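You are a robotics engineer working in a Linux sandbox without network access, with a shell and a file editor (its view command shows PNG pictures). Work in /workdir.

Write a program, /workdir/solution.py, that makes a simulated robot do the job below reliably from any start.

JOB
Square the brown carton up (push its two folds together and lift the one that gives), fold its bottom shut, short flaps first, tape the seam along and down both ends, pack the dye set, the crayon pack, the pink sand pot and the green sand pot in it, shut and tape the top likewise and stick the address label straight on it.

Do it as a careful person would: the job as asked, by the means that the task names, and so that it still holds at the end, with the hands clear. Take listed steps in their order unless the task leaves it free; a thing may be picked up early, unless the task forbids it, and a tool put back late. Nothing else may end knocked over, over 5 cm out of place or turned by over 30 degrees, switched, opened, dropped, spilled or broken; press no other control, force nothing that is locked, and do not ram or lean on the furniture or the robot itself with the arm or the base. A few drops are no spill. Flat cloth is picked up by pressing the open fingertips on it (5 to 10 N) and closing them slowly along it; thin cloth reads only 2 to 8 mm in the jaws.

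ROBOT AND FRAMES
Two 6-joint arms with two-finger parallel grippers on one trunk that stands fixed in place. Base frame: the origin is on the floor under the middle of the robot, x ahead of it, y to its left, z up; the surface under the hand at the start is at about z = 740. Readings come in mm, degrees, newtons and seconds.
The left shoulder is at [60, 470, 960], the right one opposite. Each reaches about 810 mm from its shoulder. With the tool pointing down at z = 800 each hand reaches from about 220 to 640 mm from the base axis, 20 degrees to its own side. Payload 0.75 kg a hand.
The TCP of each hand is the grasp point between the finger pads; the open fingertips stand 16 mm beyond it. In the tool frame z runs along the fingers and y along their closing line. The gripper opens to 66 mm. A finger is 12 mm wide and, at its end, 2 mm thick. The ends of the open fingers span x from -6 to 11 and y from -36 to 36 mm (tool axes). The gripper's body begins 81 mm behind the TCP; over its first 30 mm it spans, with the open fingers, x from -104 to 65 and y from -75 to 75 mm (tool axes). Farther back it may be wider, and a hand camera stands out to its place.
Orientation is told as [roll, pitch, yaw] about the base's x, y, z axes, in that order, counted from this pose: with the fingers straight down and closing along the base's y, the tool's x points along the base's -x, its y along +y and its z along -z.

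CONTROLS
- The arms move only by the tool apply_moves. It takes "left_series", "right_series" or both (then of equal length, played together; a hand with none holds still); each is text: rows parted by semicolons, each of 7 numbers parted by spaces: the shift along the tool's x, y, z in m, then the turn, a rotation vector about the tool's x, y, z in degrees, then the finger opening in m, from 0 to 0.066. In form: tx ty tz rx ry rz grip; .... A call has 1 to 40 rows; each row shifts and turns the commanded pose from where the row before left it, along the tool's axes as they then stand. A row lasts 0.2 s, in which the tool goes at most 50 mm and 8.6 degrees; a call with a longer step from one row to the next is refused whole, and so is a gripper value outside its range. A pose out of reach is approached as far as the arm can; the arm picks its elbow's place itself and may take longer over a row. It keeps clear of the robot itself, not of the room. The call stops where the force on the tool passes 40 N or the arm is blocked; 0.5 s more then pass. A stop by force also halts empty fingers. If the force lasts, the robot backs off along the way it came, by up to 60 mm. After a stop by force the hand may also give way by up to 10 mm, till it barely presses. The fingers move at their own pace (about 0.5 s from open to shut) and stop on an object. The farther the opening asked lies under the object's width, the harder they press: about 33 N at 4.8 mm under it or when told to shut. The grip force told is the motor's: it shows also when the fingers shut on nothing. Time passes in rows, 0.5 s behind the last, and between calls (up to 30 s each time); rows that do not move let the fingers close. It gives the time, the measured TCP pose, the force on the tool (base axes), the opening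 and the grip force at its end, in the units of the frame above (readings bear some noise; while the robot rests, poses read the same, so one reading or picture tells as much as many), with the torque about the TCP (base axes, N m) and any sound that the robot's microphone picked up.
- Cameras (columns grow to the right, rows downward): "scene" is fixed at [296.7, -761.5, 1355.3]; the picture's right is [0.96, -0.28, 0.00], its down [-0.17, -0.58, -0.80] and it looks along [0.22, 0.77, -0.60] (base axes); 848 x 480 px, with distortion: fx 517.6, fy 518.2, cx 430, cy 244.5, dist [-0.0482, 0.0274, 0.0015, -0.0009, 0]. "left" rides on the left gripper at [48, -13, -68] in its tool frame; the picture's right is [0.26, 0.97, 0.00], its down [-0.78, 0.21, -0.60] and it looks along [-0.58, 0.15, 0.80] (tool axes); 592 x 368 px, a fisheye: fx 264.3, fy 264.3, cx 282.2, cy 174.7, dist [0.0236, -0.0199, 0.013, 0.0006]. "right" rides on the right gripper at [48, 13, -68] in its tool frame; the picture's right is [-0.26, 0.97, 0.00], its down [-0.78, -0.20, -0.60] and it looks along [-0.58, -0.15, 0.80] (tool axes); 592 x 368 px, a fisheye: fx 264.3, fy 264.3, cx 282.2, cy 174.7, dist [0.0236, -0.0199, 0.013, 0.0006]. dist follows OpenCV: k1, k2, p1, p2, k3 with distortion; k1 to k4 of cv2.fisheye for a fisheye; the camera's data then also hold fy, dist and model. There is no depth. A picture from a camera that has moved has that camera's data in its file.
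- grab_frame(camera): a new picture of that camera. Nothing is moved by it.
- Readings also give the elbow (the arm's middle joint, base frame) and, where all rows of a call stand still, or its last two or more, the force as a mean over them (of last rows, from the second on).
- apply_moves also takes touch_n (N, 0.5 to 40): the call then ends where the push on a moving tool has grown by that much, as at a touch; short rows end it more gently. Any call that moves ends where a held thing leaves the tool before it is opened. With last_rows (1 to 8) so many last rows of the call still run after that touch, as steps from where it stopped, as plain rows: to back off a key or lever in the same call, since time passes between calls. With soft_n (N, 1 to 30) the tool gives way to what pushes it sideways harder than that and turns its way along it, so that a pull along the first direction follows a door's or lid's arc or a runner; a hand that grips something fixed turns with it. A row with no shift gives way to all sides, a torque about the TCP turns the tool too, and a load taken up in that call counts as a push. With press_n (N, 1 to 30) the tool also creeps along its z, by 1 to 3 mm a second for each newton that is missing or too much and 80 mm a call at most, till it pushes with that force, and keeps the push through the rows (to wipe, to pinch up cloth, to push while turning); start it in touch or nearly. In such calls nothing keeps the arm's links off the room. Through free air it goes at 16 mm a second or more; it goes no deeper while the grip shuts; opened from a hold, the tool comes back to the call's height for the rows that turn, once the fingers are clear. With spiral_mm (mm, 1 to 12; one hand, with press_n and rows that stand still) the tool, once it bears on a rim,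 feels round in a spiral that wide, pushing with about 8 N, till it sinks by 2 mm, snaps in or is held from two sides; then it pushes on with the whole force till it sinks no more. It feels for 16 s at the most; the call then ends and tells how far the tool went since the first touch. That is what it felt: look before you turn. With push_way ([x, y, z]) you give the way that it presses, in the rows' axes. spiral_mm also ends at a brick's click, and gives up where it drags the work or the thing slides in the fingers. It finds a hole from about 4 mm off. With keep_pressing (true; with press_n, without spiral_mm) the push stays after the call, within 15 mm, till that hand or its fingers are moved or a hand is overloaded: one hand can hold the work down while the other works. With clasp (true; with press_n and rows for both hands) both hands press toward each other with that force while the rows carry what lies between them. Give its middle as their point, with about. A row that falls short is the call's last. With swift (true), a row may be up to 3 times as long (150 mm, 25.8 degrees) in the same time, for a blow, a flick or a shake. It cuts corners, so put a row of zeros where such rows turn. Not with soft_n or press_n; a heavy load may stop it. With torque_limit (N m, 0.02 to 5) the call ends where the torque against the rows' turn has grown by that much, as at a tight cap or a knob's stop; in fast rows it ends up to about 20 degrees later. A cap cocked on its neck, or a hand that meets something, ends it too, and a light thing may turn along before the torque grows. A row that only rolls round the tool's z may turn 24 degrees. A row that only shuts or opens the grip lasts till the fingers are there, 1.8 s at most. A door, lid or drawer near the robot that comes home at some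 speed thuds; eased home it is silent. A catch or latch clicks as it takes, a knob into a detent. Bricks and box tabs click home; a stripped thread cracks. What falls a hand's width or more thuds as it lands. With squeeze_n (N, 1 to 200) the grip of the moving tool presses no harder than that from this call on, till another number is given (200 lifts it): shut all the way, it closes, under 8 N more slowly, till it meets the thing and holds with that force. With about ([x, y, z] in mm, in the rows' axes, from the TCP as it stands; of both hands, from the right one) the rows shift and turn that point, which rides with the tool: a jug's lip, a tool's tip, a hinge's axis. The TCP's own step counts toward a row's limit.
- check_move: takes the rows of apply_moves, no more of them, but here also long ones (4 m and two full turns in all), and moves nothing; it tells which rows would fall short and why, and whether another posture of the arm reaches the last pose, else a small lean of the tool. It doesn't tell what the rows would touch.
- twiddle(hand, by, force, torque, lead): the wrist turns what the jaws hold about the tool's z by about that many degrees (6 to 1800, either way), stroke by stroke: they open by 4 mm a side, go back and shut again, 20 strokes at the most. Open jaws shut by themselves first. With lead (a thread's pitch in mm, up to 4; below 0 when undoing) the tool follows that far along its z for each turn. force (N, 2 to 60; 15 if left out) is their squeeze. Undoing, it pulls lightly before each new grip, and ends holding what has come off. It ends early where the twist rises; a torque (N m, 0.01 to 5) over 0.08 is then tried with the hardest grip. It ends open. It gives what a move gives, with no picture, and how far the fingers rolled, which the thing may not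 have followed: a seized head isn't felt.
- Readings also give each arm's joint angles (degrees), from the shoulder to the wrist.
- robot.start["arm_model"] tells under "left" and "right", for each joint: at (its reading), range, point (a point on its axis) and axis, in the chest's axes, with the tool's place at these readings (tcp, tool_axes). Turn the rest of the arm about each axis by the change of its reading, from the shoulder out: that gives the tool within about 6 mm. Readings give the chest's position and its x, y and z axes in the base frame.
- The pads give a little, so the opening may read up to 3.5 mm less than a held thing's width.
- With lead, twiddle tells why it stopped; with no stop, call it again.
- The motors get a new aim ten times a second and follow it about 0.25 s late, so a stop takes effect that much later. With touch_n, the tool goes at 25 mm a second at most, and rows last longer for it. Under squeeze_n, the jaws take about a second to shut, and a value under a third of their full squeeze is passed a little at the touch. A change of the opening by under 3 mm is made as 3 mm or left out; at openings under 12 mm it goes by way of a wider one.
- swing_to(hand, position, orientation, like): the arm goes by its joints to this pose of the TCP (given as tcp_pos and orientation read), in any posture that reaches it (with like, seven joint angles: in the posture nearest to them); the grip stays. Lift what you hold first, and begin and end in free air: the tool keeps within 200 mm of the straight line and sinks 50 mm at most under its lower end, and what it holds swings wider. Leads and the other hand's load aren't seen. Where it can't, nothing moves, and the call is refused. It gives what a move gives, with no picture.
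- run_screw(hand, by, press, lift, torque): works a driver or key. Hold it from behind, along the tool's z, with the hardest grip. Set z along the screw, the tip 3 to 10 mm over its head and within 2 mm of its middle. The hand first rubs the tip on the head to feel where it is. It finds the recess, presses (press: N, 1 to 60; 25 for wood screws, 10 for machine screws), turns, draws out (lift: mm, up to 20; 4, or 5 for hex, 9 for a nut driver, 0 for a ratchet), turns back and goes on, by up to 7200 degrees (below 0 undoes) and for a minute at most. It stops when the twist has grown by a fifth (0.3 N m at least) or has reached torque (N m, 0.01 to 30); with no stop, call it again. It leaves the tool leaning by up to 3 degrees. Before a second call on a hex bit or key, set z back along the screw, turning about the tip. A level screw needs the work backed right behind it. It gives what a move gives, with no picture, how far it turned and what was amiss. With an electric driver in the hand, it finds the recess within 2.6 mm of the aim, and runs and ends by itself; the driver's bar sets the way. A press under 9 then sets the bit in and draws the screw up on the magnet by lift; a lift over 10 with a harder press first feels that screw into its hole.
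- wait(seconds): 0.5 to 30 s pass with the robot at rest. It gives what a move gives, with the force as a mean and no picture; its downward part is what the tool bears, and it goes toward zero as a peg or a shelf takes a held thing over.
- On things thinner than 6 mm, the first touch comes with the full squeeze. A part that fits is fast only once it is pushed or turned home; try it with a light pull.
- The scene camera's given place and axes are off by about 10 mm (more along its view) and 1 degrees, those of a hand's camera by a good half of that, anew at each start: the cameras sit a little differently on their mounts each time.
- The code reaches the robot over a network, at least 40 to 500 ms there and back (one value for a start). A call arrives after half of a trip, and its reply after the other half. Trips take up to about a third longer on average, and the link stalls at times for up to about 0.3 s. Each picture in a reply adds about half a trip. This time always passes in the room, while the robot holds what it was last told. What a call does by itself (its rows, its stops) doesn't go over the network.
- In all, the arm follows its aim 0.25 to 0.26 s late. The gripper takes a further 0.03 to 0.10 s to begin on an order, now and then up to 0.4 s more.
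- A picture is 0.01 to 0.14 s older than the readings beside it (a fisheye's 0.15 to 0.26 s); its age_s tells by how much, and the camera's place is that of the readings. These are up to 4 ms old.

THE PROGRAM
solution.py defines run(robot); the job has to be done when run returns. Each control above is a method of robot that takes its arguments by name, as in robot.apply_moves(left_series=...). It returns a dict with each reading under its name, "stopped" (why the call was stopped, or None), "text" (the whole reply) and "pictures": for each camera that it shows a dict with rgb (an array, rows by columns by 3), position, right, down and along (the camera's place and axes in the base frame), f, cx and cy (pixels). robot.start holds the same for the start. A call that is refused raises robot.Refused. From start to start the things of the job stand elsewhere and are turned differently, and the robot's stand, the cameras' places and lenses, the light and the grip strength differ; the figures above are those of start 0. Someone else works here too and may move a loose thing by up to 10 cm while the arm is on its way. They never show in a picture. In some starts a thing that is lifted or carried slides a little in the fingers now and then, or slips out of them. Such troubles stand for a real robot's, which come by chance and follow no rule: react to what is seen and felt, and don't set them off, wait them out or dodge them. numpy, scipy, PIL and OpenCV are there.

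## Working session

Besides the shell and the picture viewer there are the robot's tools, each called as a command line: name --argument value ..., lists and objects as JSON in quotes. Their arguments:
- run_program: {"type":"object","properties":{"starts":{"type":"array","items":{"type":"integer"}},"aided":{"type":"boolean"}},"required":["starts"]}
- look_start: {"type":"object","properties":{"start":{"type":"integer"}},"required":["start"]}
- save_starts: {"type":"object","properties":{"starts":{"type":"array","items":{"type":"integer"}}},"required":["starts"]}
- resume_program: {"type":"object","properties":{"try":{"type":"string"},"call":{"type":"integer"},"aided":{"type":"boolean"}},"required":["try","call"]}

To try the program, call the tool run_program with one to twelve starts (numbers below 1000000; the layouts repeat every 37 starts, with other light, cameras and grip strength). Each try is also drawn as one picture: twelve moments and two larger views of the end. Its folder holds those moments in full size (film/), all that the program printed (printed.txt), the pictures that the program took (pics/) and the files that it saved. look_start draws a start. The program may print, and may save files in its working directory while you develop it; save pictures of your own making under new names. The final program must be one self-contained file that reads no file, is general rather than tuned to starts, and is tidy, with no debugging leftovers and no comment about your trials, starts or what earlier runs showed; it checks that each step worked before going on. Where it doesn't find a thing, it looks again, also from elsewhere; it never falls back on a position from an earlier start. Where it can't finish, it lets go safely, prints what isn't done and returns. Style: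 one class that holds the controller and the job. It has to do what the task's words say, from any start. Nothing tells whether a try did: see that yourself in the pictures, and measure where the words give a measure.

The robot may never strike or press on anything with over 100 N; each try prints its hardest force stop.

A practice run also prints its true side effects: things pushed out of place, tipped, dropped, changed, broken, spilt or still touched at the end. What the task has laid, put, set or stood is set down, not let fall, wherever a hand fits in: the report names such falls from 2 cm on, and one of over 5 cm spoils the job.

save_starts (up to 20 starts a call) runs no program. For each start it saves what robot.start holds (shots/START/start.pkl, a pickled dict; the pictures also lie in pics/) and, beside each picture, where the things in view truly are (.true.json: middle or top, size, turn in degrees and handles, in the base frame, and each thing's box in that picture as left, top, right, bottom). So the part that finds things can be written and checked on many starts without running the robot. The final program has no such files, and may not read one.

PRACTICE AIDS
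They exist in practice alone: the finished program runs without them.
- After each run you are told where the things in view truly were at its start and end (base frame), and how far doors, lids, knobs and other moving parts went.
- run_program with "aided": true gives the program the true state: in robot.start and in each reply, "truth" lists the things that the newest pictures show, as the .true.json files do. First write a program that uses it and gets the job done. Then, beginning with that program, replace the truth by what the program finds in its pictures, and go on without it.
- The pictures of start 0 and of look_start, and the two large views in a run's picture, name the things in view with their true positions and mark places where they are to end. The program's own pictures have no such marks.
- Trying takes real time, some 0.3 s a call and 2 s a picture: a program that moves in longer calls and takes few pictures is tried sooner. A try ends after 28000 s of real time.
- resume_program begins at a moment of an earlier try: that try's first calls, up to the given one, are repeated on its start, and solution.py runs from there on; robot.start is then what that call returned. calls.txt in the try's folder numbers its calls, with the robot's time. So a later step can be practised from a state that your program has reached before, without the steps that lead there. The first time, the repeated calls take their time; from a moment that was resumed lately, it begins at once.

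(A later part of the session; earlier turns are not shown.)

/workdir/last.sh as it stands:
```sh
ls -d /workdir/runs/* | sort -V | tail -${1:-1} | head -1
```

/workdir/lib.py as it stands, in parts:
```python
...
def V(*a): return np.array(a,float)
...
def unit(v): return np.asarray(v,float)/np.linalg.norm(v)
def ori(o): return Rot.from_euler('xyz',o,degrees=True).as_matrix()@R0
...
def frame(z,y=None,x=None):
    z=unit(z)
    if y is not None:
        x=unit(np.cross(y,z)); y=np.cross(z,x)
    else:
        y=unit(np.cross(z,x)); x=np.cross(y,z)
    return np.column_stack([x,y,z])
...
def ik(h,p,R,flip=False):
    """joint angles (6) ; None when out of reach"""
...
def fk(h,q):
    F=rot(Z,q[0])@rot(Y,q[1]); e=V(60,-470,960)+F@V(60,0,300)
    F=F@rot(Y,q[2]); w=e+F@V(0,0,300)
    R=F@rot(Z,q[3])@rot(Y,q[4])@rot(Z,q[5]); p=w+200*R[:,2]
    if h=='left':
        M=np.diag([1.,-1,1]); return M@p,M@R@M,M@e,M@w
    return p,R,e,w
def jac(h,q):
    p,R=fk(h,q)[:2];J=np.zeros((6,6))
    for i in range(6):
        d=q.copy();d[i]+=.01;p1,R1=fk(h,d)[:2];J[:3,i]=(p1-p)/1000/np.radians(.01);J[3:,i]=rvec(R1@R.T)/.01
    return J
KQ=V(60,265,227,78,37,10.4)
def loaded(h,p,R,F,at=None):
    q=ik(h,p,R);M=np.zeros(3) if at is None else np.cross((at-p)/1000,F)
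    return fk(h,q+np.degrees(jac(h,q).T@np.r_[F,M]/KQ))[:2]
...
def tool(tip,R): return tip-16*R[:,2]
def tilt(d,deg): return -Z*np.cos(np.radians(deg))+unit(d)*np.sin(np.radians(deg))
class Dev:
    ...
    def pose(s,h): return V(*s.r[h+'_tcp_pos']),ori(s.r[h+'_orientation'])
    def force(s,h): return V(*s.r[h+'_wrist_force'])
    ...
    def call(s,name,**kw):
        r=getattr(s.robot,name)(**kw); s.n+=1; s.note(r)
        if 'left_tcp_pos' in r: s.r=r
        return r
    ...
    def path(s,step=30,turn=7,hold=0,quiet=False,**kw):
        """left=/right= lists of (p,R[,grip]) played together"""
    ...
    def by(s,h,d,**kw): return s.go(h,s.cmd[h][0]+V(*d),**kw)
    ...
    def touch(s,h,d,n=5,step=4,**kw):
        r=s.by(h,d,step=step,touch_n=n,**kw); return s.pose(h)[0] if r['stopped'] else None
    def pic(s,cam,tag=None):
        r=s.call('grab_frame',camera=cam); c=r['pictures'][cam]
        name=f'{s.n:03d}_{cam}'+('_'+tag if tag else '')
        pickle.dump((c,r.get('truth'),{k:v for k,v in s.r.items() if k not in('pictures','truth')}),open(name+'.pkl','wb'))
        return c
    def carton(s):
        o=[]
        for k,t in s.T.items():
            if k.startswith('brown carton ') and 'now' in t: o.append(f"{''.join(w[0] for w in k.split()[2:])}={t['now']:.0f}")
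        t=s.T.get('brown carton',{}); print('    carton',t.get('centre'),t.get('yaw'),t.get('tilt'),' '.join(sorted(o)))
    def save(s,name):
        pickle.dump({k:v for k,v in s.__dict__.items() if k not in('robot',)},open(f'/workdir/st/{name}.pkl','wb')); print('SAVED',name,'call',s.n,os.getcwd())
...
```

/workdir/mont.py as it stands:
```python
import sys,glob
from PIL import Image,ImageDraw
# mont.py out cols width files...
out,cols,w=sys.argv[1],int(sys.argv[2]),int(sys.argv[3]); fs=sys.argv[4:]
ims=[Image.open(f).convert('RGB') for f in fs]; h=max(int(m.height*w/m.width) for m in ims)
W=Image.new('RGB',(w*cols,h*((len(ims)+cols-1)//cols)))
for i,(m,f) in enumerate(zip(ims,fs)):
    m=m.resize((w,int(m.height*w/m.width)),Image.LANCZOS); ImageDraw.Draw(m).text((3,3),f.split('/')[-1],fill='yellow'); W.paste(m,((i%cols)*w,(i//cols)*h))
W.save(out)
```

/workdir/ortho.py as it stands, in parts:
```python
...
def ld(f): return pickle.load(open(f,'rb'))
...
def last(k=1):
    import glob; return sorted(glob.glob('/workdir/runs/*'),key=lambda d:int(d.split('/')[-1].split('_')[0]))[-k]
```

run_program --starts '[9]' --aided true

```text
start 9: the program ran to its end; ended at 68 s after 42 calls; force stops 0; side effects: none; picture: runs/009_start9/film.png
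truly, at the start (base frame, mm): brown carton middle [437.0, -64.0, 742.0], turned -93.0 degrees; dye set middle [321.0, 134.0, 756.0], turned 102.0 degrees; brown carton inside top [395.0, -62.0, 818.0], turned -93.0 degrees; crayon pack middle [460.0, 193.0, 751.0], turned 107.0 degrees; sand pot middle [335.0, 304.0, 759.0], turned -78.0 degrees; sand pot middle [422.0, 339.0, 759.0], turned -13.0 degrees; address label middle [611.0, 151.0, 815.0], turned -103.0 degrees; brown carton left bottom flap middle [356.0, -25.0, 748.0], turned to 0.0 degrees (shut 90.0, open 0.0); brown carton front bottom flap middle [351.0, -60.0, 742.0], turned to 0.0 degrees (shut 90.0, open 0.0); brown carton left wall middle [439.0, -29.0, 748.0], turned to 2.0 degrees (shut 90.0, open 0.0); brown carton back bottom flap middle [343.0, -209.0, 751.0], turned to 0.0 degrees (shut 90.0, open 0.0); brown carton left top flap middle [521.0, -33.0, 748.0], turned to 0.0 degrees (shut 90.0, open 0.0); brown carton back wall middle [429.0, -214.0, 751.0], turned to 178.0 degrees (shut 90.0, open 0.0); brown carton front top flap middle [523.0, -69.0, 742.0], turned to 0.0 degrees (shut 90.0, open 0.0); brown carton right bottom flap middle [345.0, -245.0, 744.0], turned to -0.0 degrees (shut 90.0, open 0.0); brown carton right wall middle [427.0, -249.0, 744.0], turned to 2.0 degrees (shut 90.0, open 0.0)
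truly, at the end (base frame, mm): brown carton middle [446.0, -74.0, 742.0], turned -90.0 degrees; dye set middle [321.0, 134.0, 756.0], turned 102.0 degrees; brown carton inside top [404.0, -74.0, 818.0], turned -90.0 degrees; crayon pack middle [460.0, 193.0, 751.0], turned 107.0 degrees; sand pot middle [335.0, 304.0, 759.0], turned -78.0 degrees; sand pot middle [422.0, 339.0, 759.0], turned -13.0 degrees; address label middle [611.0, 151.0, 815.0], turned -103.0 degrees; brown carton right wall middle [447.0, -259.0, 744.0], turned to 2.0 degrees (shut 90.0, open 0.0); brown carton left wall middle [446.0, -39.0, 748.0], turned to 2.0 degrees (shut 90.0, open 0.0); red tape gun middle [447.0, -498.0, 769.0], turned 10.0 degrees; brown carton right bottom flap middle [365.0, -259.0, 744.0], turned to 0.1 degrees (shut 90.0, open 0.0); brown carton left bottom flap middle [364.0, -39.0, 748.0], turned to 0.1 degrees (shut 90.0, open 0.0); brown carton right top flap middle [530.0, -258.0, 744.0], turned to -0.0 degrees (shut 90.0, open 0.0); brown carton left top flap middle [528.0, -38.0, 748.0], turned to 0.0 degrees (shut 90.0, open 0.0); brown carton back wall middle [447.0, -224.0, 751.0], turned to 178.0 degrees (shut 90.0, open 0.0); brown carton back bottom flap middle [361.0, -224.0, 751.0], turned to 0.0 degrees (shut 90.0, open 0.0)
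truly, parts that move: brown carton left bottom flap turns from 90 (shut) to 0 (open) degrees: 0 at the start, 0 to 0.1 on the way, 0.1 at the end; brown carton front bottom flap turns from 90 (shut) to 0 (open) degrees: 0 at the start, 0 to 0.1 on the way, 0.1 at the end; brown carton left wall turns from 90 (shut) to 0 (open) degrees: 2 at the start, 2 to 5.6 on the way, 2 at the end; brown carton back bottom flap turns from 90 (shut) to 0 (open) degrees: 0 at the start, 0 to 0 on the way, 0 at the end; brown carton left top flap turns from 90 (shut) to 0 (open) degrees: 0 at the start, 0 to 0 on the way, 0 at the end; brown carton back wall turns from 90 (shut) to 0 (open) degrees: 178 at the start, 174.4 to 178 on the way, 178 at the end; brown carton front top flap turns from 90 (shut) to 0 (open) degrees: 0 at the start, 0 to 0 on the way, 0 at the end; brown carton right bottom flap turns from 90 (shut) to 0 (open) degrees: -0 at the start, -0 to 0.1 on the way, 0.1 at the end
```

```bash
cd /workdir; d=$(sh last.sh); cat $d/log.txt | sed 's/ eo=.*F=/ F=/;s/ g=.*//;s/bbf.*lw/lw/;s/rbf.*//' | head -70
```

```text
TRY 25 45
[4]  l p=[435.   55.9 764.1] e=[0.5 2.5 4.5] F=[-5.2  5.6  3.6]
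[4]  r p=[ 418.9 -338.1  763.8] e=[-0.2 -2.4  1.1] F=[-2.9 -0.7  4.2]
    carton [437.0, -64.0, 742.0] -93.0 0 lw=2 
[5]  l p=[436.7  55.6 764. ] e=[14.  17.4  1.2] F=[-5.5 11.9  3.6]
[5]  r p=[ 419.7 -338.   764.2] e=[  5.9 -14.9  -0.6] F=[-4.  -7.8  1.6]
    carton [438.0, -65.0, 742.0] -93.0 0 lw=2 
[6]  l p=[437.4  55.1 764.3] e=[32.2 37.6 -3.2] F=[-7.1 20.   6.6]
[6]  r p=[ 419.6 -337.2  765.6] e=[ 14.  -31.4  -2.2] F=[ -3.  -16.5   1.4]
    carton [442.0, -65.0, 742.0] -91.0 0 lw=2 
[7]  l p=[437.4  54.4 764.7] e=[50.8 56.7 -7.5] F=[-7.9 33.4  6.4]
[7]  r p=[ 420.  -336.7  767.7] e=[ 23.4 -47.6  -3.2] F=[ -2.5 -24.3   0.3]
    carton [442.0, -65.0, 742.0] -91.0 0 lw=3 
[8]  l p=[437.6  54.2 764.7] e=[51.  56.5 -7.5] F=[-8.1 31.6  6.8]
[8]  r p=[ 420.2 -336.5  775.1] e=[ 23.5 -47.6  -8.6] F=[  3.3 -25.   -4.7]
    carton [443.0, -65.0, 742.0] -91.0 0 lw=6 
[9]  l p=[438.6  53.4 764.6] e=[ 68.9  72.1 -11.6] F=[ 2.8 -2.9  1.2]
[9]  r p=[ 421.2 -336.7  778. ] e=[ 32.8 -61.6 -11.2] F=[-0.8 -1.9  1.2]
    carton [443.0, -65.0, 743.0] -91.0 1 lw=5 
bow: [274.9, -478.1, 1178.0]
left joints allow a turn about the tool's z of: [100.0, -250.0]
right joints allow a turn about the tool's z of: [310.0, -30.0]
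chest position: [0.0, -0.2, 960.1]
chest axes: [[1.0, 0.0, 0.0001], [0.0, 1.0, 0.0], [-0.0001, 0.0, 1.0]]
stops so far: 1
stopped in row 3 (left hand): the arm was blocked (hand on something outside); the commanded pose is now the measured one
    carton [444.0, -65.0, 742.0] -91.0 0 lw=2 
TRY 17 17
[16]  l p=[440.9  54.6 762.7] e=[3.2 4.6 3.7] F=[-6.5  8.7  2.9]
[16]  r p=[ 434.8 -335.   760.9] e=[-1.4 -5.   0.9] F=[-3.5 -3.4  0.2]
    carton [442.0, -67.0, 742.0] -90.0 0 lw=2 
[17]  l p=[441.8  53.8 762.5] e=[15.  19.9 -0.1] F=[-7.4 14.4  5.3]
[17]  r p=[ 434.8 -335.3  760.9] e=[  3.  -18.3  -0.1] F=[-2.4 -9.8  0.6]
    carton [443.0, -67.0, 742.0] -90.0 0 lw=2 
[18]  l p=[442.1  52.  762.8] e=[31.5 40.1 -5.1] F=[-6.7 23.6  8.1]
[18]  r p=[ 435.4 -336.5  760.8] e=[ 10.5 -37.4  -1.7] F=[ -1.8 -19.2   0.3]
    carton [444.0, -68.0, 742.0] -90.0 0 lw=2 
[19]  l p=[442.5  50.2 762.8] e=[ 49.5  59.7 -10.5] F=[ 3.2 -2.6  4. ]
[19]  r p=[ 435.7 -336.9  761.7] e=[ 18.5 -55.4  -2.2] F=[-2.7 -0.2  0.2]
    carton [444.0, -68.0, 742.0] -90.0 0 lw=2 
ow: [257.0, -429.9, 1190.0]
left joints allow a turn about the tool's z of: [110.0, -230.0]
right joints allow a turn about the tool's z of: [270.0, -70.0]
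chest position: [0.0, -0.2, 960.1]
chest axes: [[1.0, 0.0, 0.0001], [0.0, 1.0, 0.0], [-0.0001, 0.0, 1.0]]
stops so far: 2
stopped in row 4 (right hand): the arm was blocked (hand on something outside); the commanded pose is now the measured one
    carton [444.0, -69.0, 742.0] -90.0 0 lw=2 
TRY 35 50
[26]  l p=[434.5  51.8 764.8] e=[-0.5  0.2  3.5] F=[-4.   4.1  2.9]
[26]  r p=[ 442.5 -356.2  763.6] e=[  2.  -15.    0.9] F=[-6.5 -8.5  7.2]
    carton [444.0, -69.0, 742.0] -90.0 0 lw=2 
[27]  l p=[434.2  49.8 765.9] e=[11.1 12.   1.4] F=[-5.5  9.6  4.7]
[27]  r p=[ 440.9 -345.1  764.1] e=[  6.2 -17.6  -0.5] F=[-2.3 -6.5 -0.7]
    carton [444.0, -70.0, 742.0] -90.0 0 lw=2 
[28]  l p=[434.3  50.1 766. ] e=[28.8 31.1 -2.9] F=[-2.  17.   4.3]
[28]  r p=[ 440.5 -344.9  764.5] e=[ 14.7 -36.3  -2.8] F=[  1.7 -15.9  -2.7]
    carton [444.0, -70.0, 742.0] -90.0 0 lw=2 
[29]  l p=[434.5  49.7 766.1] e=[47.5 48.7 -7.3] F=[-2.2  2.8  1.7]
[29]  r p=[ 439.  -344.5  766.8] e=[ 23.  -54.1  -3.3] F=[ 0.7 -0.9 -1.3]
    carton [445.0, -70.0, 742.0] -90.0 0 lw=3 
ight_elbow: [295.9, -488.0, 1153.0]
left joints allow a turn about the tool's z of: [80.0, -260.0]
right joints allow a turn about the tool's z of: [310.0, -30.0]
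chest position: [0.0, -0.2, 960.1]
chest axes: [[1.0, 0.0, 0.0], [0.0, 1.0, 0.0], [0.0, 0.0, 1.0]]
stops so far: 3
stopped in row 4 (right hand): the arm was blocked (hand on something outside); the commanded pose is now the measured one
    carton [445.0, -70.0, 742.0] -90.0 0 lw=2 
TRY 10 10
```

```bash
cd /workdir; python3 - <<'E'
from ortho import *
np.set_printoptions(precision=2)
L=ld('runs/009_start9/data.pk')
for h in H:
    A=[];B=[]
    for hh,cmd,q,F,M,st in L[:22]:
        if hh!=h or st: continue
        dq=np.radians(ik(h,*cmd)-q);tau=-jac(h,q).T@np.r_[F,M];A.append(dq);B.append(tau)
        print(h,np.degrees(dq),tau)
    A=np.array(A);B=np.array(B);print(h,'K',(A*B).sum(0)/(A*A).sum(0))
E
```

```text
left [-0.15  0.02  0.35  0.54 -0.55 -0.34] [-0.6   0.1  -1.21  0.1  -1.03  0.05]
left [ 0.11  0.76 -0.59  0.33  0.1  -0.18] [-0.07  0.52 -1.64  0.19 -1.25  0.01]
left [ 2.14  0.44 -0.56  1.06 -0.31 -0.28] [ 2.27 -0.37 -3.21  0.93 -1.69 -0.04]
left [ 4.75  0.36 -0.94  1.87 -0.48 -0.78] [ 4.66 -0.14 -4.81  1.58 -2.62 -0.1 ]
left [ 7.35  0.18 -1.22  2.57 -0.95  0.52] [ 9.41 -1.97 -8.1   3.24 -3.5  -0.02]
left [ 7.35  0.18 -1.22  2.67 -0.95  0.42] [ 8.71 -1.51 -7.58  3.05 -3.33 -0.03]
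left [-0.2  -1.11  0.29  0.09  0.08 -0.74] [ 0.32 -0.59  1.72 -0.2   1.48 -0.03]
left [ 0.13  0.58  0.46  0.01 -0.48 -0.44] [ 0.42  1.19  0.6   0.06 -0.04  0.02]
left K [ 67.88  20.73 310.43  62.73 188.27   1.74]
right [-0.02  0.53 -0.47 -0.58 -0.73  0.15] [-0.92  0.14 -1.33  0.37 -1.06  0.06]
right [ 0.23  0.22 -0.08  0.36  0.17 -1.45] [-0.2   0.94 -0.6   0.17 -0.82  0.05]
right [ 2.03  0.32  0.02  0.59  0.96 -1.55] [ 2.39 -0.09 -1.25  0.86  0.52 -0.02]
right [ 4.5   0.11  0.11  0.62  1.51 -2.55] [ 6.03  0.03 -0.81  1.01  1.97 -0.33]
right [ 6.98  0.11  0.3   1.05  1.96 -4.65] [ 9.36 -0.11 -0.55  1.12  3.31 -0.57]
right [ 7.08 -0.95  0.66  0.79  2.03 -4.06] [10.42 -0.77  1.14  0.81  4.6  -0.57]
right [-0.31 -1.06  0.27 -0.24  0.71  0.61] [ 0.72 -0.99  0.76 -0.09  1.18 -0.04]
right [ 0.1   0.18 -0.04  0.25  0.13  0.26] [ 0.23  1.11  0.35  0.03 -0.26  0.02]
right K [79.36 50.55 91.41 53.07 97.11  6.67]
```

```bash
cd /workdir; sed -i 's/^KQ=.*/KQ=V(72,300,260,70,90,9)/' lib.py
cat > solution.py <<'E'
import sys; sys.path.insert(0,'/workdir')
from lib import *
def run(robot):
    s=Dev(robot)
    bl,br=25,45
    t=s.T['brown carton'];C=V(*t['centre']);C[2]=740;yw=np.radians(t['yaw']);a=V(np.cos(yw),np.sin(yw),0);b=np.cross(Z,a)
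    R={'left':frame(tilt(a,bl),x=-a),'right':frame(tilt(-a,br),x=a)}
    p={'left':C-130*a,'right':C+280*a};d={'left':a,'right':-a}
    s.path(**{h:[(tool(p[h]+Z*80,R[h]),R[h]),(tool(p[h]+Z*25,R[h]),R[h])] for h in H},hold=1,quiet=True)
    z={h:s.touch(h,-40*Z,quiet=True)[2] for h in H}
    for h in H:
        p[h]=tool(p[h]+d[h]*12,R[h]);p[h][2]=z[h]
    s.path(left=[loaded('left',p['left'],R['left'],8*a-Z*3)],right=[loaded('right',p['right'],R['right'],-8*a-Z)],step=10,hold=1);s.carton()
    p={h:s.pose(h)[0] for h in H}
    for F,th in ((21,2),(21,7),(20,12),(12,18),(9,26),(7,35),(6,45),(5,55),(5,65),(4,75),(4,85),(4,93),(4,100)):
        r=np.radians(th);arc=150*(np.cos(r)-1)*a+(150*np.sin(r)-5)*Z;u=unit(370*a+arc)
        s.path(left=[loaded('left',p['left'],R['left'],F*a-Z*3)],right=[loaded('right',p['right']+arc,R['right'],-F*u)],step=10,hold=1);s.carton()
        if s.r['stopped']: print(s.r['text'][-200:]); break
        if th in(26,55,85,100): s.pic('right');s.pic('scene');s.pic('left')
    s.save('t2')
    s.by('right',60*a);s.carton();s.call('wait',seconds=2);s.carton();s.pic('scene');s.carton()
E
```

```text
(no output)
```

run_program --starts '[9]' --aided true

```text
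start 9: the program ran to its end; ended at 40 s after 32 calls; force stops 0; side effects: party carton left bottom is still touched; picture: runs/010_start9/film.png
truly, at the start (base frame, mm): brown carton middle [437.0, -64.0, 742.0], turned -93.0 degrees; dye set middle [321.0, 134.0, 756.0], turned 102.0 degrees; brown carton inside top [395.0, -62.0, 818.0], turned -93.0 degrees; crayon pack middle [460.0, 193.0, 751.0], turned 107.0 degrees; sand pot middle [335.0, 304.0, 759.0], turned -78.0 degrees; sand pot middle [422.0, 339.0, 759.0], turned -13.0 degrees; address label middle [611.0, 151.0, 815.0], turned -103.0 degrees; brown carton left bottom flap middle [356.0, -25.0, 748.0], turned to 0.0 degrees (shut 90.0, open 0.0); brown carton front bottom flap middle [351.0, -60.0, 742.0], turned to 0.0 degrees (shut 90.0, open 0.0); brown carton left wall middle [439.0, -29.0, 748.0], turned to 2.0 degrees (shut 90.0, open 0.0); brown carton back bottom flap middle [343.0, -209.0, 751.0], turned to 0.0 degrees (shut 90.0, open 0.0); brown carton left top flap middle [521.0, -33.0, 748.0], turned to 0.0 degrees (shut 90.0, open 0.0); brown carton back wall middle [429.0, -214.0, 751.0], turned to 178.0 degrees (shut 90.0, open 0.0); brown carton front top flap middle [523.0, -69.0, 742.0], turned to 0.0 degrees (shut 90.0, open 0.0); brown carton right bottom flap middle [345.0, -245.0, 744.0], turned to -0.0 degrees (shut 90.0, open 0.0); brown carton right wall middle [427.0, -249.0, 744.0], turned to 2.0 degrees (shut 90.0, open 0.0)
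truly, at the end (base frame, mm): brown carton middle [442.0, -44.0, 742.0], turned -89.0 degrees; dye set middle [321.0, 134.0, 756.0], turned 102.0 degrees; brown carton inside top [400.0, -45.0, 818.0], turned -89.0 degrees; crayon pack middle [460.0, 193.0, 751.0], turned 107.0 degrees; sand pot middle [335.0, 304.0, 759.0], turned -78.0 degrees; sand pot middle [422.0, 339.0, 759.0], turned -13.0 degrees; address label middle [611.0, 151.0, 815.0], turned -103.0 degrees; brown carton left wall middle [441.0, -9.0, 748.0], turned to 2.0 degrees (shut 90.0, open 0.0); brown carton left bottom flap middle [359.0, -10.0, 748.0], turned to 0.4 degrees (shut 90.0, open 0.0); brown carton front bottom flap middle [355.0, -46.0, 742.0], turned to -0.0 degrees (shut 90.0, open 0.0); brown carton left top flap middle [524.0, -8.0, 748.0], turned to 0.1 degrees (shut 90.0, open 0.0); brown carton front top flap middle [528.0, -43.0, 742.0], turned to 0.0 degrees (shut 90.0, open 0.0); brown carton back wall middle [444.0, -194.0, 751.0], turned to 178.0 degrees (shut 90.0, open 0.0); brown carton right wall middle [445.0, -229.0, 744.0], turned to 2.0 degrees (shut 90.0, open 0.0); brown carton back bottom flap middle [358.0, -195.0, 751.0], turned to 0.1 degrees (shut 90.0, open 0.0); brown carton right bottom flap middle [362.0, -231.0, 744.0], turned to 0.2 degrees (shut 90.0, open 0.0)
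truly, parts that move: brown carton left bottom flap turns from 90 (shut) to 0 (open) degrees: 0 at the start, 0 to 0.4 on the way, 0.4 at the end; brown carton front bottom flap turns from 90 (shut) to 0 (open) degrees: 0 at the start, -0.1 to 0 on the way, -0 at the end; brown carton left wall turns from 90 (shut) to 0 (open) degrees: 2 at the start, 2 to 2 on the way, 2 at the end; brown carton back bottom flap turns from 90 (shut) to 0 (open) degrees: 0 at the start, 0 to 0.1 on the way, 0.1 at the end; brown carton left top flap turns from 90 (shut) to 0 (open) degrees: 0 at the start, 0 to 0.1 on the way, 0.1 at the end; brown carton back wall turns from 90 (shut) to 0 (open) degrees: 178 at the start, 178 to 178 on the way, 178 at the end; brown carton front top flap turns from 90 (shut) to 0 (open) degrees: 0 at the start, 0 to 0 on the way, 0 at the end; brown carton right bottom flap turns from 90 (shut) to 0 (open) degrees: -0 at the start, -0 to 0.2 on the way, 0.2 at the end
```

```bash
cd /workdir; d=$(sh last.sh); cat $d/log.txt | sed 's/ eo=.*F=/ F=/;s/ g=.*//;s/bbf.*lw/lw/;s/rbf.*//' | head -70;  python3 mont.py v/a.png 3 560 $(ls $d/pics/*.png | tail -n +4 | head -12)
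```

```text
[4]  l p=[430.8  47.4 768.4] e=[5.4 5.6 5.7] F=[-6.3  8.4  6.9]
[4]  r p=[ 419.2 -337.2  763.4] e=[ 2.7 -9.9  0.1] F=[-1.6 -5.6  0.2]
    carton [444.0, -64.0, 742.0] -90.0 0 lw=2 
[5]  l p=[430.3  47.5 768.7] e=[46.1 48.4 -7.9] F=[ 1.  22.9  9. ]
[5]  r p=[ 420.7 -337.2  763.5] e=[ 17.5 -40.4  -4.8] F=[ -0.4 -20.4  -0.8]
    carton [444.0, -64.0, 742.0] -89.0 0 lw=2 
[6]  l p=[430.3  47.4 768.9] e=[46.1 48.3 -7.7] F=[ 0.1 22.8  7.1]
[6]  r p=[ 420.  -336.7  771.9] e=[ 17.  -40.7  -8.9] F=[  4.3 -19.8  -5.4]
    carton [444.0, -64.0, 744.0] -89.0 1 lw=2 
[7]  l p=[430.5  46.8 769.3] e=[44.  45.5 -6.7] F=[-2.  22.8  7.5]
[7]  r p=[ 421.2 -336.3  784.5] e=[ 17.6 -40.4  -8.5] F=[  3.7 -19.6  -3.8]
    carton [444.0, -64.0, 748.0] -89.0 3 lw=2 
[8]  l p=[403.9  17.8 774.1] e=[-0.4 -2.2  2.9] F=[ 1.6 -1.9  1.2]
[8]  r p=[ 411.  -307.4  800.2] e=[ 0.7 -0.3 -6.2] F=[ 3.8 -0.1 -5.7]
    carton [438.0, -48.0, 742.0] -88.0 0 lw=2 
[9]  l p=[410.3  25.3 771.8] e=[-0.4 -1.9  2.4] F=[ 1.5 -2.7  0.8]
[9]  r p=[ 414.1 -305.6  819.4] e=[ 1.3 -0.5 -5.7] F=[ 3.7 -1.1 -3.7]
    carton [438.0, -48.0, 742.0] -88.0 0 lw=2 
[13]  l p=[411.3  26.7 771.4] e=[-3.6 -5.3  3.2] F=[-0.4 -1.7  2.1]
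[13]  r p=[ 414.1 -298.4  836.4] e=[-0.6 -1.2 -8.4] F=[-0.8 -0.3 -4.6]
    carton [439.0, -47.0, 742.0] -88.0 0 lw=2 
[14]  l p=[412.3  27.9 771.4] e=[-4.6 -6.5  3.8] F=[-0.7 -0.5  2.3]
[14]  r p=[ 415.3 -285.5  855.6] e=[-0.7 -3.  -8.8] F=[ 0.4  0.2 -4.5]
    carton [440.0, -47.0, 742.0] -88.0 0 lw=2 
[15]  l p=[413.9  29.3 771.3] e=[-5.1 -7.6  4.3] F=[ 1.1 -4.   3.1]
[15]  r p=[ 415.9 -265.8  871.9] e=[-1.7 -1.2 -9. ] F=[ 0.6 -1.  -3.5]
    carton [440.0, -46.0, 742.0] -89.0 0 lw=2 
[19]  l p=[414.   29.5 771.3] e=[-5.  -7.4  4.3] F=[ 1.2 -3.6  2.5]
[19]  r p=[ 417.5 -244.8  884.4] e=[-0.9 -2.5 -9.2] F=[ 0.2  0.1 -3.2]
    carton [440.0, -46.0, 742.0] -89.0 0 lw=2 
[20]  l p=[415.5  30.5 771.2] e=[-5.5 -8.8  4.7] F=[ 0.1 -3.7  3.1]
[20]  r p=[ 420.  -222.2  892.7] e=[-0.4 -2.5 -9.7] F=[ 0.2 -0.6 -3.4]
    carton [441.0, -45.0, 742.0] -89.0 0 lw=2 
[21]  l p=[415.7  30.8 771.2] e=[-5.3 -8.5  4.7] F=[ 1.2 -4.2  3. ]
[21]  r p=[ 422.1 -196.   903.8] e=[ 0.6 -1.7 -2.8] F=[-4.2 -0.8  0.6]
    carton [441.0, -45.0, 742.0] -89.0 0 lw=2 
[25]  l p=[415.8  31.  771.2] e=[-5.2 -8.3  4.7] F=[ 0.9 -2.8  2.6]
[25]  r p=[ 423.5 -175.4  905.3] e=[ 1.2 -1.7 -1.4] F=[-3.9 -2.3  1.4]
    carton [442.0, -45.0, 742.0] -89.0 0 lw=2 
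[26]  l p=[415.9  31.2 771.3] e=[-5.1 -8.1  4.8] F=[ 1.  -3.4  2.7]
[26]  r p=[ 423.7 -158.5  903.1] e=[ 0.6 -2.8 -1.3] F=[-5.  -2.2  1.5]
    carton [442.0, -45.0, 742.0] -89.0 0 lw=2 
SAVED t2 call 29 /workdir/runs/010_start9
[30]  r p=[ 424.6 -216.7  898.5] e=[ 4.7 -1.1 -5.9] F=[ 5.2  2.9 -2.7]
    carton [442.0, -44.0, 742.0] -89.0 0 lw=2 
    carton [442.0, -44.0, 742.0] -89.0 0 lw=2 
    carton [442.0, -44.0, 742.0] -89.0 0 lw=2 
```

View /workdir/v/a.png

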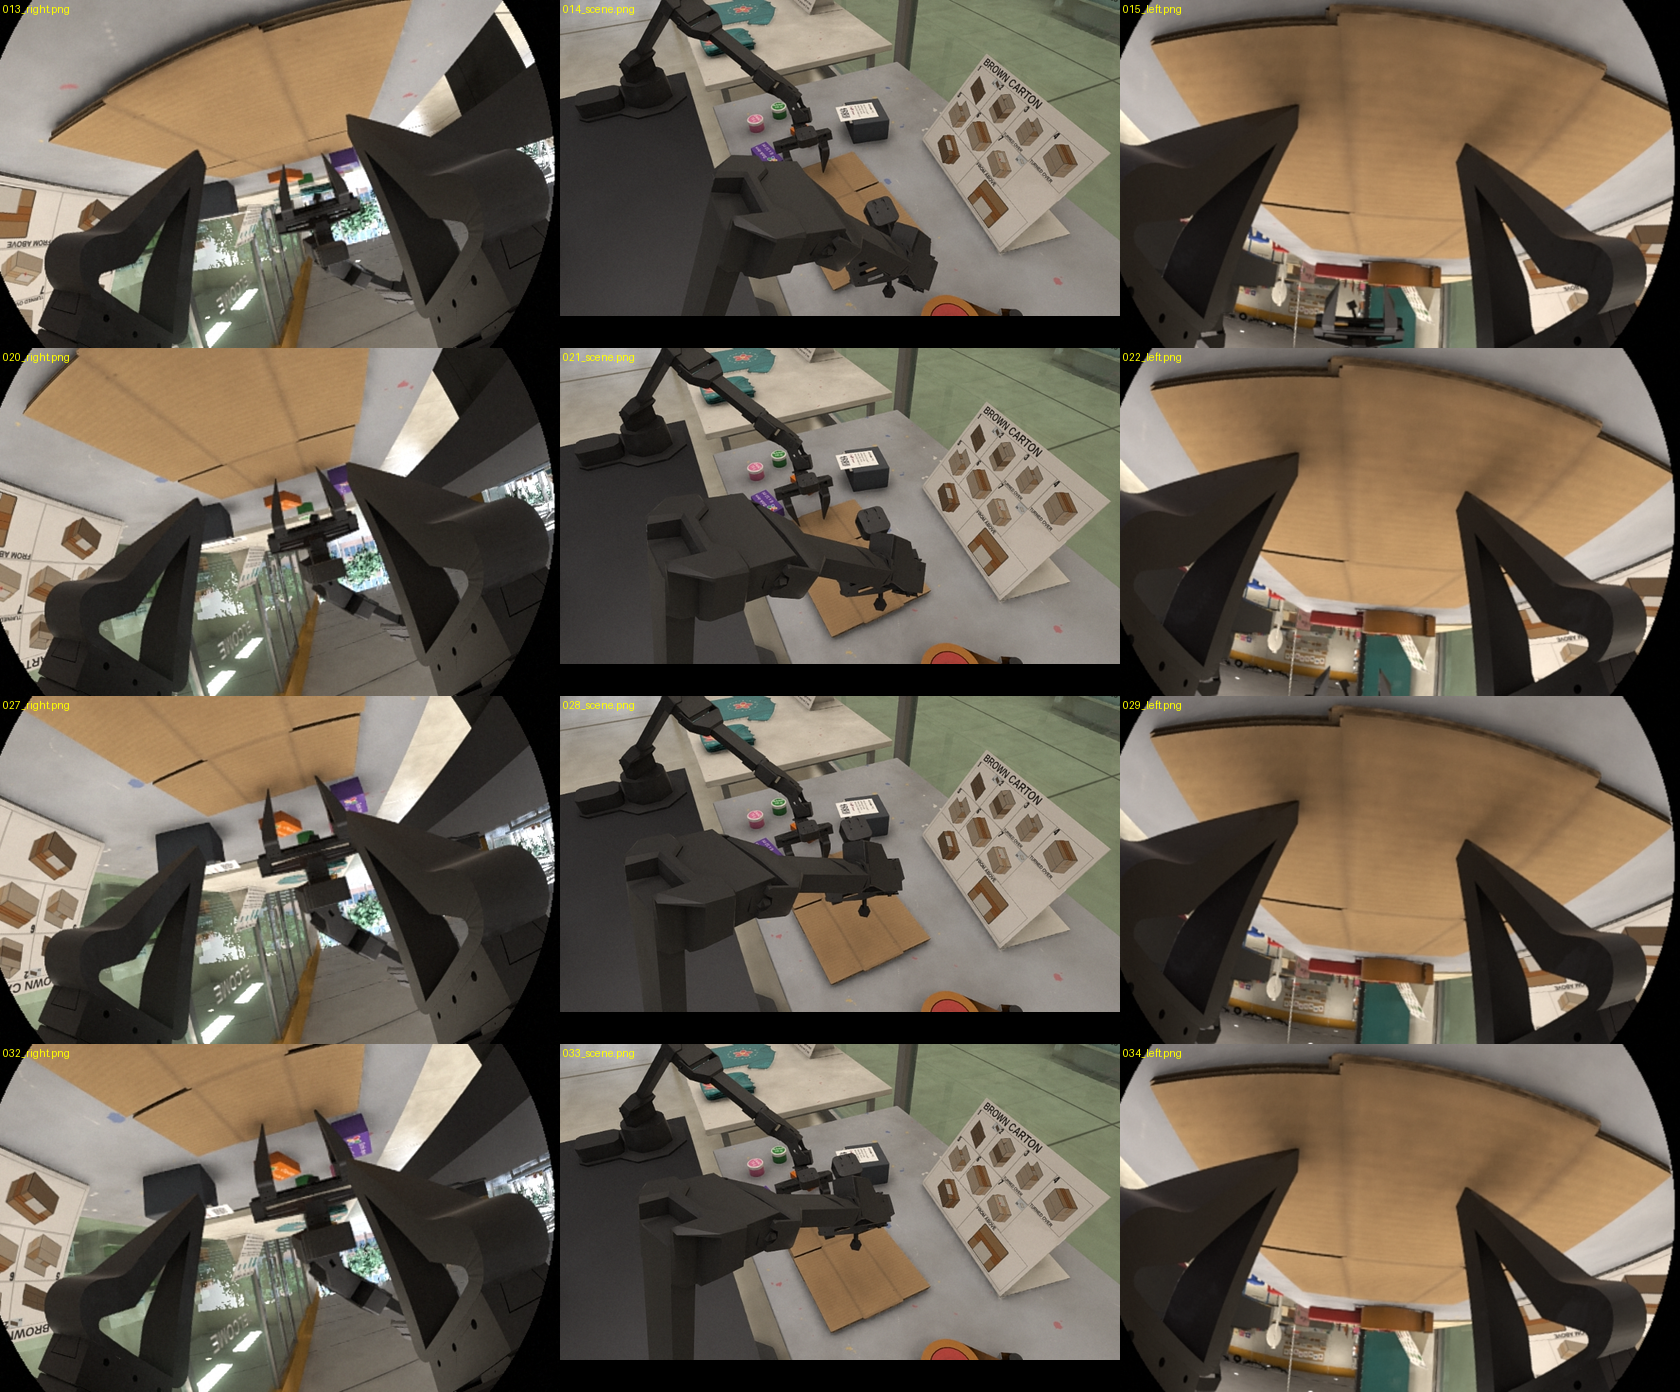

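```bash
cd /workdir; cat > solution.py <<'E'
import sys; sys.path.insert(0,'/workdir')
from lib import *
def run(robot):
    s=Dev(robot);g=np.random.default_rng(1);D=[]
    for k in range(10):
        W={}
        for h,sg in(('left',1),('right',-1)):
            while 1:
                p=V(g.uniform(300,500),sg*g.uniform(130,400),g.uniform(900,1050));R=ori([g.uniform(-50,50),g.uniform(-50,10),g.uniform(-60,60)])
                q=ik(h,p,R)
                if q is not None and q[1]<62 and 25<q[4]<110 and q[2]<150 and abs(q[3])<90 and abs(q[5])<140: break
            W[h]=(p,R)
        for j in range(4):
            q0={h:s.q(h) for h in H}
            if j: W={h:fk(h,ik(h,*s.cmd[h])+g.choice([-1,1],6)*V(2.5,2,2.5,4,4,6)*g.uniform(.7,1.2,6))[:2] for h in H}
            try: s.path(**{h:[W[h]] for h in H},quiet=True,step=30 if j==0 else 10)
            except RuntimeError: break
            for h in H: D.append((h,j,ik(h,*s.cmd[h]),q0[h],s.q(h),s.force(h),V(*s.r[h+'_ft_torque'])))
        s.call('wait',seconds=3)
        for h in H: D.append((h,9,ik(h,*s.cmd[h]),q0[h],s.q(h),s.force(h),V(*s.r[h+'_ft_torque'])))
    pickle.dump(D,open('D.pk','wb'))
E
```

```text
(no output)
```

run_program --starts '[9,2]' --aided true

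```text
start 9: the program ran to its end; ended at 120 s after 50 calls; force stops 0; side effects: none; picture: runs/011_start9/film.png
truly, at the start (base frame, mm): brown carton middle [437.0, -64.0, 742.0], turned -93.0 degrees; dye set middle [321.0, 134.0, 756.0], turned 102.0 degrees; brown carton inside top [395.0, -62.0, 818.0], turned -93.0 degrees; crayon pack middle [460.0, 193.0, 751.0], turned 107.0 degrees; sand pot middle [335.0, 304.0, 759.0], turned -78.0 degrees; sand pot middle [422.0, 339.0, 759.0], turned -13.0 degrees; address label middle [611.0, 151.0, 815.0], turned -103.0 degrees; brown carton left bottom flap middle [356.0, -25.0, 748.0], turned to 0.0 degrees (shut 90.0, open 0.0); brown carton front bottom flap middle [351.0, -60.0, 742.0], turned to 0.0 degrees (shut 90.0, open 0.0); brown carton left wall middle [439.0, -29.0, 748.0], turned to 2.0 degrees (shut 90.0, open 0.0); brown carton back bottom flap middle [343.0, -209.0, 751.0], turned to 0.0 degrees (shut 90.0, open 0.0); brown carton left top flap middle [521.0, -33.0, 748.0], turned to 0.0 degrees (shut 90.0, open 0.0); brown carton back wall middle [429.0, -214.0, 751.0], turned to 178.0 degrees (shut 90.0, open 0.0); brown carton front top flap middle [523.0, -69.0, 742.0], turned to 0.0 degrees (shut 90.0, open 0.0); brown carton right bottom flap middle [345.0, -245.0, 744.0], turned to -0.0 degrees (shut 90.0, open 0.0); brown carton right wall middle [427.0, -249.0, 744.0], turned to 2.0 degrees (shut 90.0, open 0.0)
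truly, at the end (base frame, mm): brown carton middle [437.0, -64.0, 742.0], turned -93.0 degrees; dye set middle [321.0, 134.0, 756.0], turned 102.0 degrees; brown carton inside top [395.0, -62.0, 818.0], turned -93.0 degrees; crayon pack middle [460.0, 193.0, 751.0], turned 107.0 degrees; sand pot middle [335.0, 304.0, 759.0], turned -78.0 degrees; sand pot middle [422.0, 339.0, 759.0], turned -13.0 degrees; address label middle [611.0, 151.0, 815.0], turned -103.0 degrees; brown carton back bottom flap middle [343.0, -209.0, 751.0], turned to 0.0 degrees (shut 90.0, open 0.0); brown carton back wall middle [429.0, -214.0, 751.0], turned to 178.0 degrees (shut 90.0, open 0.0); brown carton right bottom flap middle [345.0, -245.0, 744.0], turned to -0.0 degrees (shut 90.0, open 0.0); brown carton right wall middle [427.0, -249.0, 744.0], turned to 2.0 degrees (shut 90.0, open 0.0); brown carton back top flap middle [515.0, -218.0, 751.0], turned to 0.0 degrees (shut 90.0, open 0.0); brown carton front bottom flap middle [351.0, -60.0, 742.0], turned to 0.0 degrees (shut 90.0, open 0.0); brown carton right top flap middle [510.0, -253.0, 744.0], turned to -0.0 degrees (shut 90.0, open 0.0); brown carton left bottom flap middle [356.0, -25.0, 748.0], turned to 0.0 degrees (shut 90.0, open 0.0); brown carton left wall middle [439.0, -29.0, 748.0], turned to 2.0 degrees (shut 90.0, open 0.0)
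truly, parts that move: brown carton left bottom flap turns from 90 (shut) to 0 (open) degrees: 0 at the start, 0 to 0 on the way, 0 at the end; brown carton front bottom flap turns from 90 (shut) to 0 (open) degrees: 0 at the start, 0 to 0 on the way, 0 at the end; brown carton left wall turns from 90 (shut) to 0 (open) degrees: 2 at the start, 2 to 2 on the way, 2 at the end; brown carton back bottom flap turns from 90 (shut) to 0 (open) degrees: 0 at the start, 0 to 0 on the way, 0 at the end; brown carton left top flap turns from 90 (shut) to 0 (open) degrees: 0 at the start, 0 to 0 on the way, 0 at the end; brown carton back wall turns from 90 (shut) to 0 (open) degrees: 178 at the start, 178 to 178 on the way, 178 at the end; brown carton front top flap turns from 90 (shut) to 0 (open) degrees: 0 at the start, 0 to 0 on the way, 0 at the end; brown carton right bottom flap turns from 90 (shut) to 0 (open) degrees: -0 at the start, -0 to -0 on the way, -0 at the end

start 2: the program ran to its end; ended at 110 s after 50 calls; force stops 0; side effects: none; picture: runs/011_start2/film.png
truly, at the start (base frame, mm): dye set middle [570.0, -16.0, 756.0], turned 3.0 degrees; brown carton inside top [415.0, -183.0, 818.0], turned -110.0 degrees; crayon pack middle [441.0, 72.0, 751.0], turned 169.0 degrees; sand pot middle [358.0, 229.0, 759.0], turned -61.0 degrees; sand pot middle [319.0, 110.0, 759.0], turned -34.0 degrees; address label middle [555.0, 90.0, 815.0], turned -90.0 degrees; brown carton left bottom flap middle [389.0, -136.0, 748.0], turned to 0.0 degrees (shut 90.0, open 0.0); brown carton front bottom flap middle [374.0, -168.0, 742.0], turned to 0.0 degrees (shut 90.0, open 0.0); brown carton back bottom flap middle [324.0, -309.0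, 751.0], turned to 0.0 degrees (shut 90.0, open 0.0); brown carton left wall middle [467.0, -164.0, 748.0], turned to 2.0 degrees (shut 90.0, open 0.0); brown carton right bottom flap middle [315.0, -344.0, 744.0], turned to -0.0 degrees (shut 90.0, open 0.0); brown carton back wall middle [405.0, -338.0, 751.0], turned to 178.0 degrees (shut 90.0, open 0.0); brown carton right wall middle [393.0, -371.0, 744.0], turned to 2.0 degrees (shut 90.0, open 0.0); brown carton left top flap middle [545.0, -191.0, 748.0], turned to 0.0 degrees (shut 90.0, open 0.0); brown carton front top flap middle [536.0, -226.0, 742.0], turned to 0.0 degrees (shut 90.0, open 0.0); brown carton back top flap middle [486.0, -367.0, 751.0], turned to 0.0 degrees (shut 90.0, open 0.0)
truly, at the end (base frame, mm): brown carton middle [455.0, -197.0, 742.0], turned -110.0 degrees; dye set middle [570.0, -16.0, 756.0], turned 3.0 degrees; brown carton inside top [415.0, -183.0, 818.0], turned -110.0 degrees; crayon pack middle [441.0, 72.0, 751.0], turned 169.0 degrees; sand pot middle [358.0, 229.0, 759.0], turned -61.0 degrees; sand pot middle [319.0, 110.0, 759.0], turned -34.0 degrees; address label middle [555.0, 90.0, 815.0], turned -90.0 degrees; brown carton front bottom flap middle [374.0, -168.0, 742.0], turned to 0.0 degrees (shut 90.0, open 0.0); brown carton left bottom flap middle [389.0, -136.0, 748.0], turned to 0.0 degrees (shut 90.0, open 0.0); brown carton left wall middle [467.0, -164.0, 748.0], turned to 2.0 degrees (shut 90.0, open 0.0); brown carton back bottom flap middle [324.0, -309.0, 751.0], turned to 0.0 degrees (shut 90.0, open 0.0); brown carton back wall middle [405.0, -338.0, 751.0], turned to 178.0 degrees (shut 90.0, open 0.0); brown carton right bottom flap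 middle [315.0, -344.0, 744.0], turned to -0.0 degrees (shut 90.0, open 0.0); brown carton right wall middle [393.0, -371.0, 744.0], turned to 2.0 degrees (shut 90.0, open 0.0); brown carton front top flap middle [536.0, -226.0, 742.0], turned to 0.0 degrees (shut 90.0, open 0.0); brown carton left top flap middle [545.0, -191.0, 748.0], turned to 0.0 degrees (shut 90.0, open 0.0)
truly, parts that move: brown carton left bottom flap turns from 90 (shut) to 0 (open) degrees: 0 at the start, 0 to 0 on the way, 0 at the end; brown carton front bottom flap turns from 90 (shut) to 0 (open) degrees: 0 at the start, 0 to 0 on the way, 0 at the end; brown carton back bottom flap turns from 90 (shut) to 0 (open) degrees: 0 at the start, 0 to 0 on the way, 0 at the end; brown carton left wall turns from 90 (shut) to 0 (open) degrees: 2 at the start, 2 to 2 on the way, 2 at the end; brown carton right bottom flap turns from 90 (shut) to 0 (open) degrees: -0 at the start, -0 to -0 on the way, -0 at the end; brown carton back wall turns from 90 (shut) to 0 (open) degrees: 178 at the start, 178 to 178 on the way, 178 at the end; brown carton right wall turns from 90 (shut) to 0 (open) degrees: 2 at the start, 2 to 2 on the way, 2 at the end; brown carton left top flap turns from 90 (shut) to 0 (open) degrees: 0 at the start, 0 to 0 on the way, 0 at the end
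```

```bash
cd /workdir; python3 - <<'E'
from ortho import *
np.set_printoptions(precision=2)
for k in (2,1):
  D=ld(last(k)+'/D.pk');print(last(k))
  for h in H:
    S=[d for d in D if d[0]==h and 0<d[1]<9];W=[d for d in D if d[0]==h and d[1]==9]
    e=np.array([d[2]-d[4] for d in S]);sg=np.sign([d[2]-d[3] for d in S]);tau=np.array([-jac(h,d[4]).T@np.r_[d[5],d[6]] for d in S])
    o=[]
    for i in range(6):
        A=np.column_stack([sg[:,i],np.ones(len(S))]);c=np.linalg.lstsq(A,e[:,i],rcond=None)[0];c2=np.linalg.lstsq(A,tau[:,i],rcond=None)[0];o.append([*c,np.std(e[:,i]-A@c),*c2,np.std(tau[:,i]-A@c2)])
    print(h,'fric,bias,res | tau');print(np.array(o).T)
    print('after wait',np.mean([(d[2]-d[4])*np.sign(d[2]-d[3]) for d in W],0))
E
```

```text
/workdir/runs/011_start2
left fric,bias,res | tau
[[ 0.19  0.53  0.49  0.21  0.23  0.27]
 [ 0.15 -0.17 -0.01 -0.62  0.11  0.39]
 [ 0.11  0.26  0.18  0.29  0.22  0.24]
 [ 0.01  0.31  1.14  0.09  0.11  0.01]
 [-0.15 -0.25  0.   -0.02  0.11 -0.  ]
 [ 0.41  0.42  0.53  0.17  0.82  0.03]]
after wait [0.17 0.46 0.27 0.3  0.07 0.07]
right fric,bias,res | tau
[[ 0.17  0.69  0.43  0.22  0.29  0.2 ]
 [ 0.09 -0.44  0.18 -0.29 -0.14  0.27]
 [ 0.15  0.31  0.25  0.28  0.21  0.33]
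 [ 0.01  0.52  1.03 -0.01 -0.2   0.01]
 [ 0.01 -0.21  0.05 -0.02  0.35  0.  ]
 [ 0.44  0.48  0.55  0.2   0.69  0.03]]
after wait [ 0.17  0.63  0.13 -0.02  0.03  0.22]
/workdir/runs/011_start9
left fric,bias,res | tau
[[ 0.18  0.55  0.37  0.25  0.25  0.31]
 [ 0.02 -0.42  0.18 -0.   -0.07  0.02]
 [ 0.13  0.19  0.19  0.3   0.16  0.25]
 [-0.03  0.35  1.04  0.09  0.13  0.01]
 [-0.1  -0.17  0.08  0.01  0.14 -0.  ]
 [ 0.43  0.43  0.6   0.17  0.81  0.03]]
after wait [0.15 0.59 0.18 0.07 0.18 0.19]
right fric,bias,res | tau
[[ 0.09  0.64  0.38  0.17  0.24  0.16]
 [ 0.25 -0.08 -0.15 -0.68  0.17  0.59]
 [ 0.18  0.32  0.24  0.44  0.28  0.46]
 [-0.02  0.44  1.04  0.01 -0.12  0.  ]
 [-0.03 -0.16  0.06 -0.01  0.33  0.  ]
 [ 0.42  0.5   0.5   0.18  0.67  0.03]]
after wait [ 0.17  0.56  0.25 -0.16  0.2  -0.03]
```

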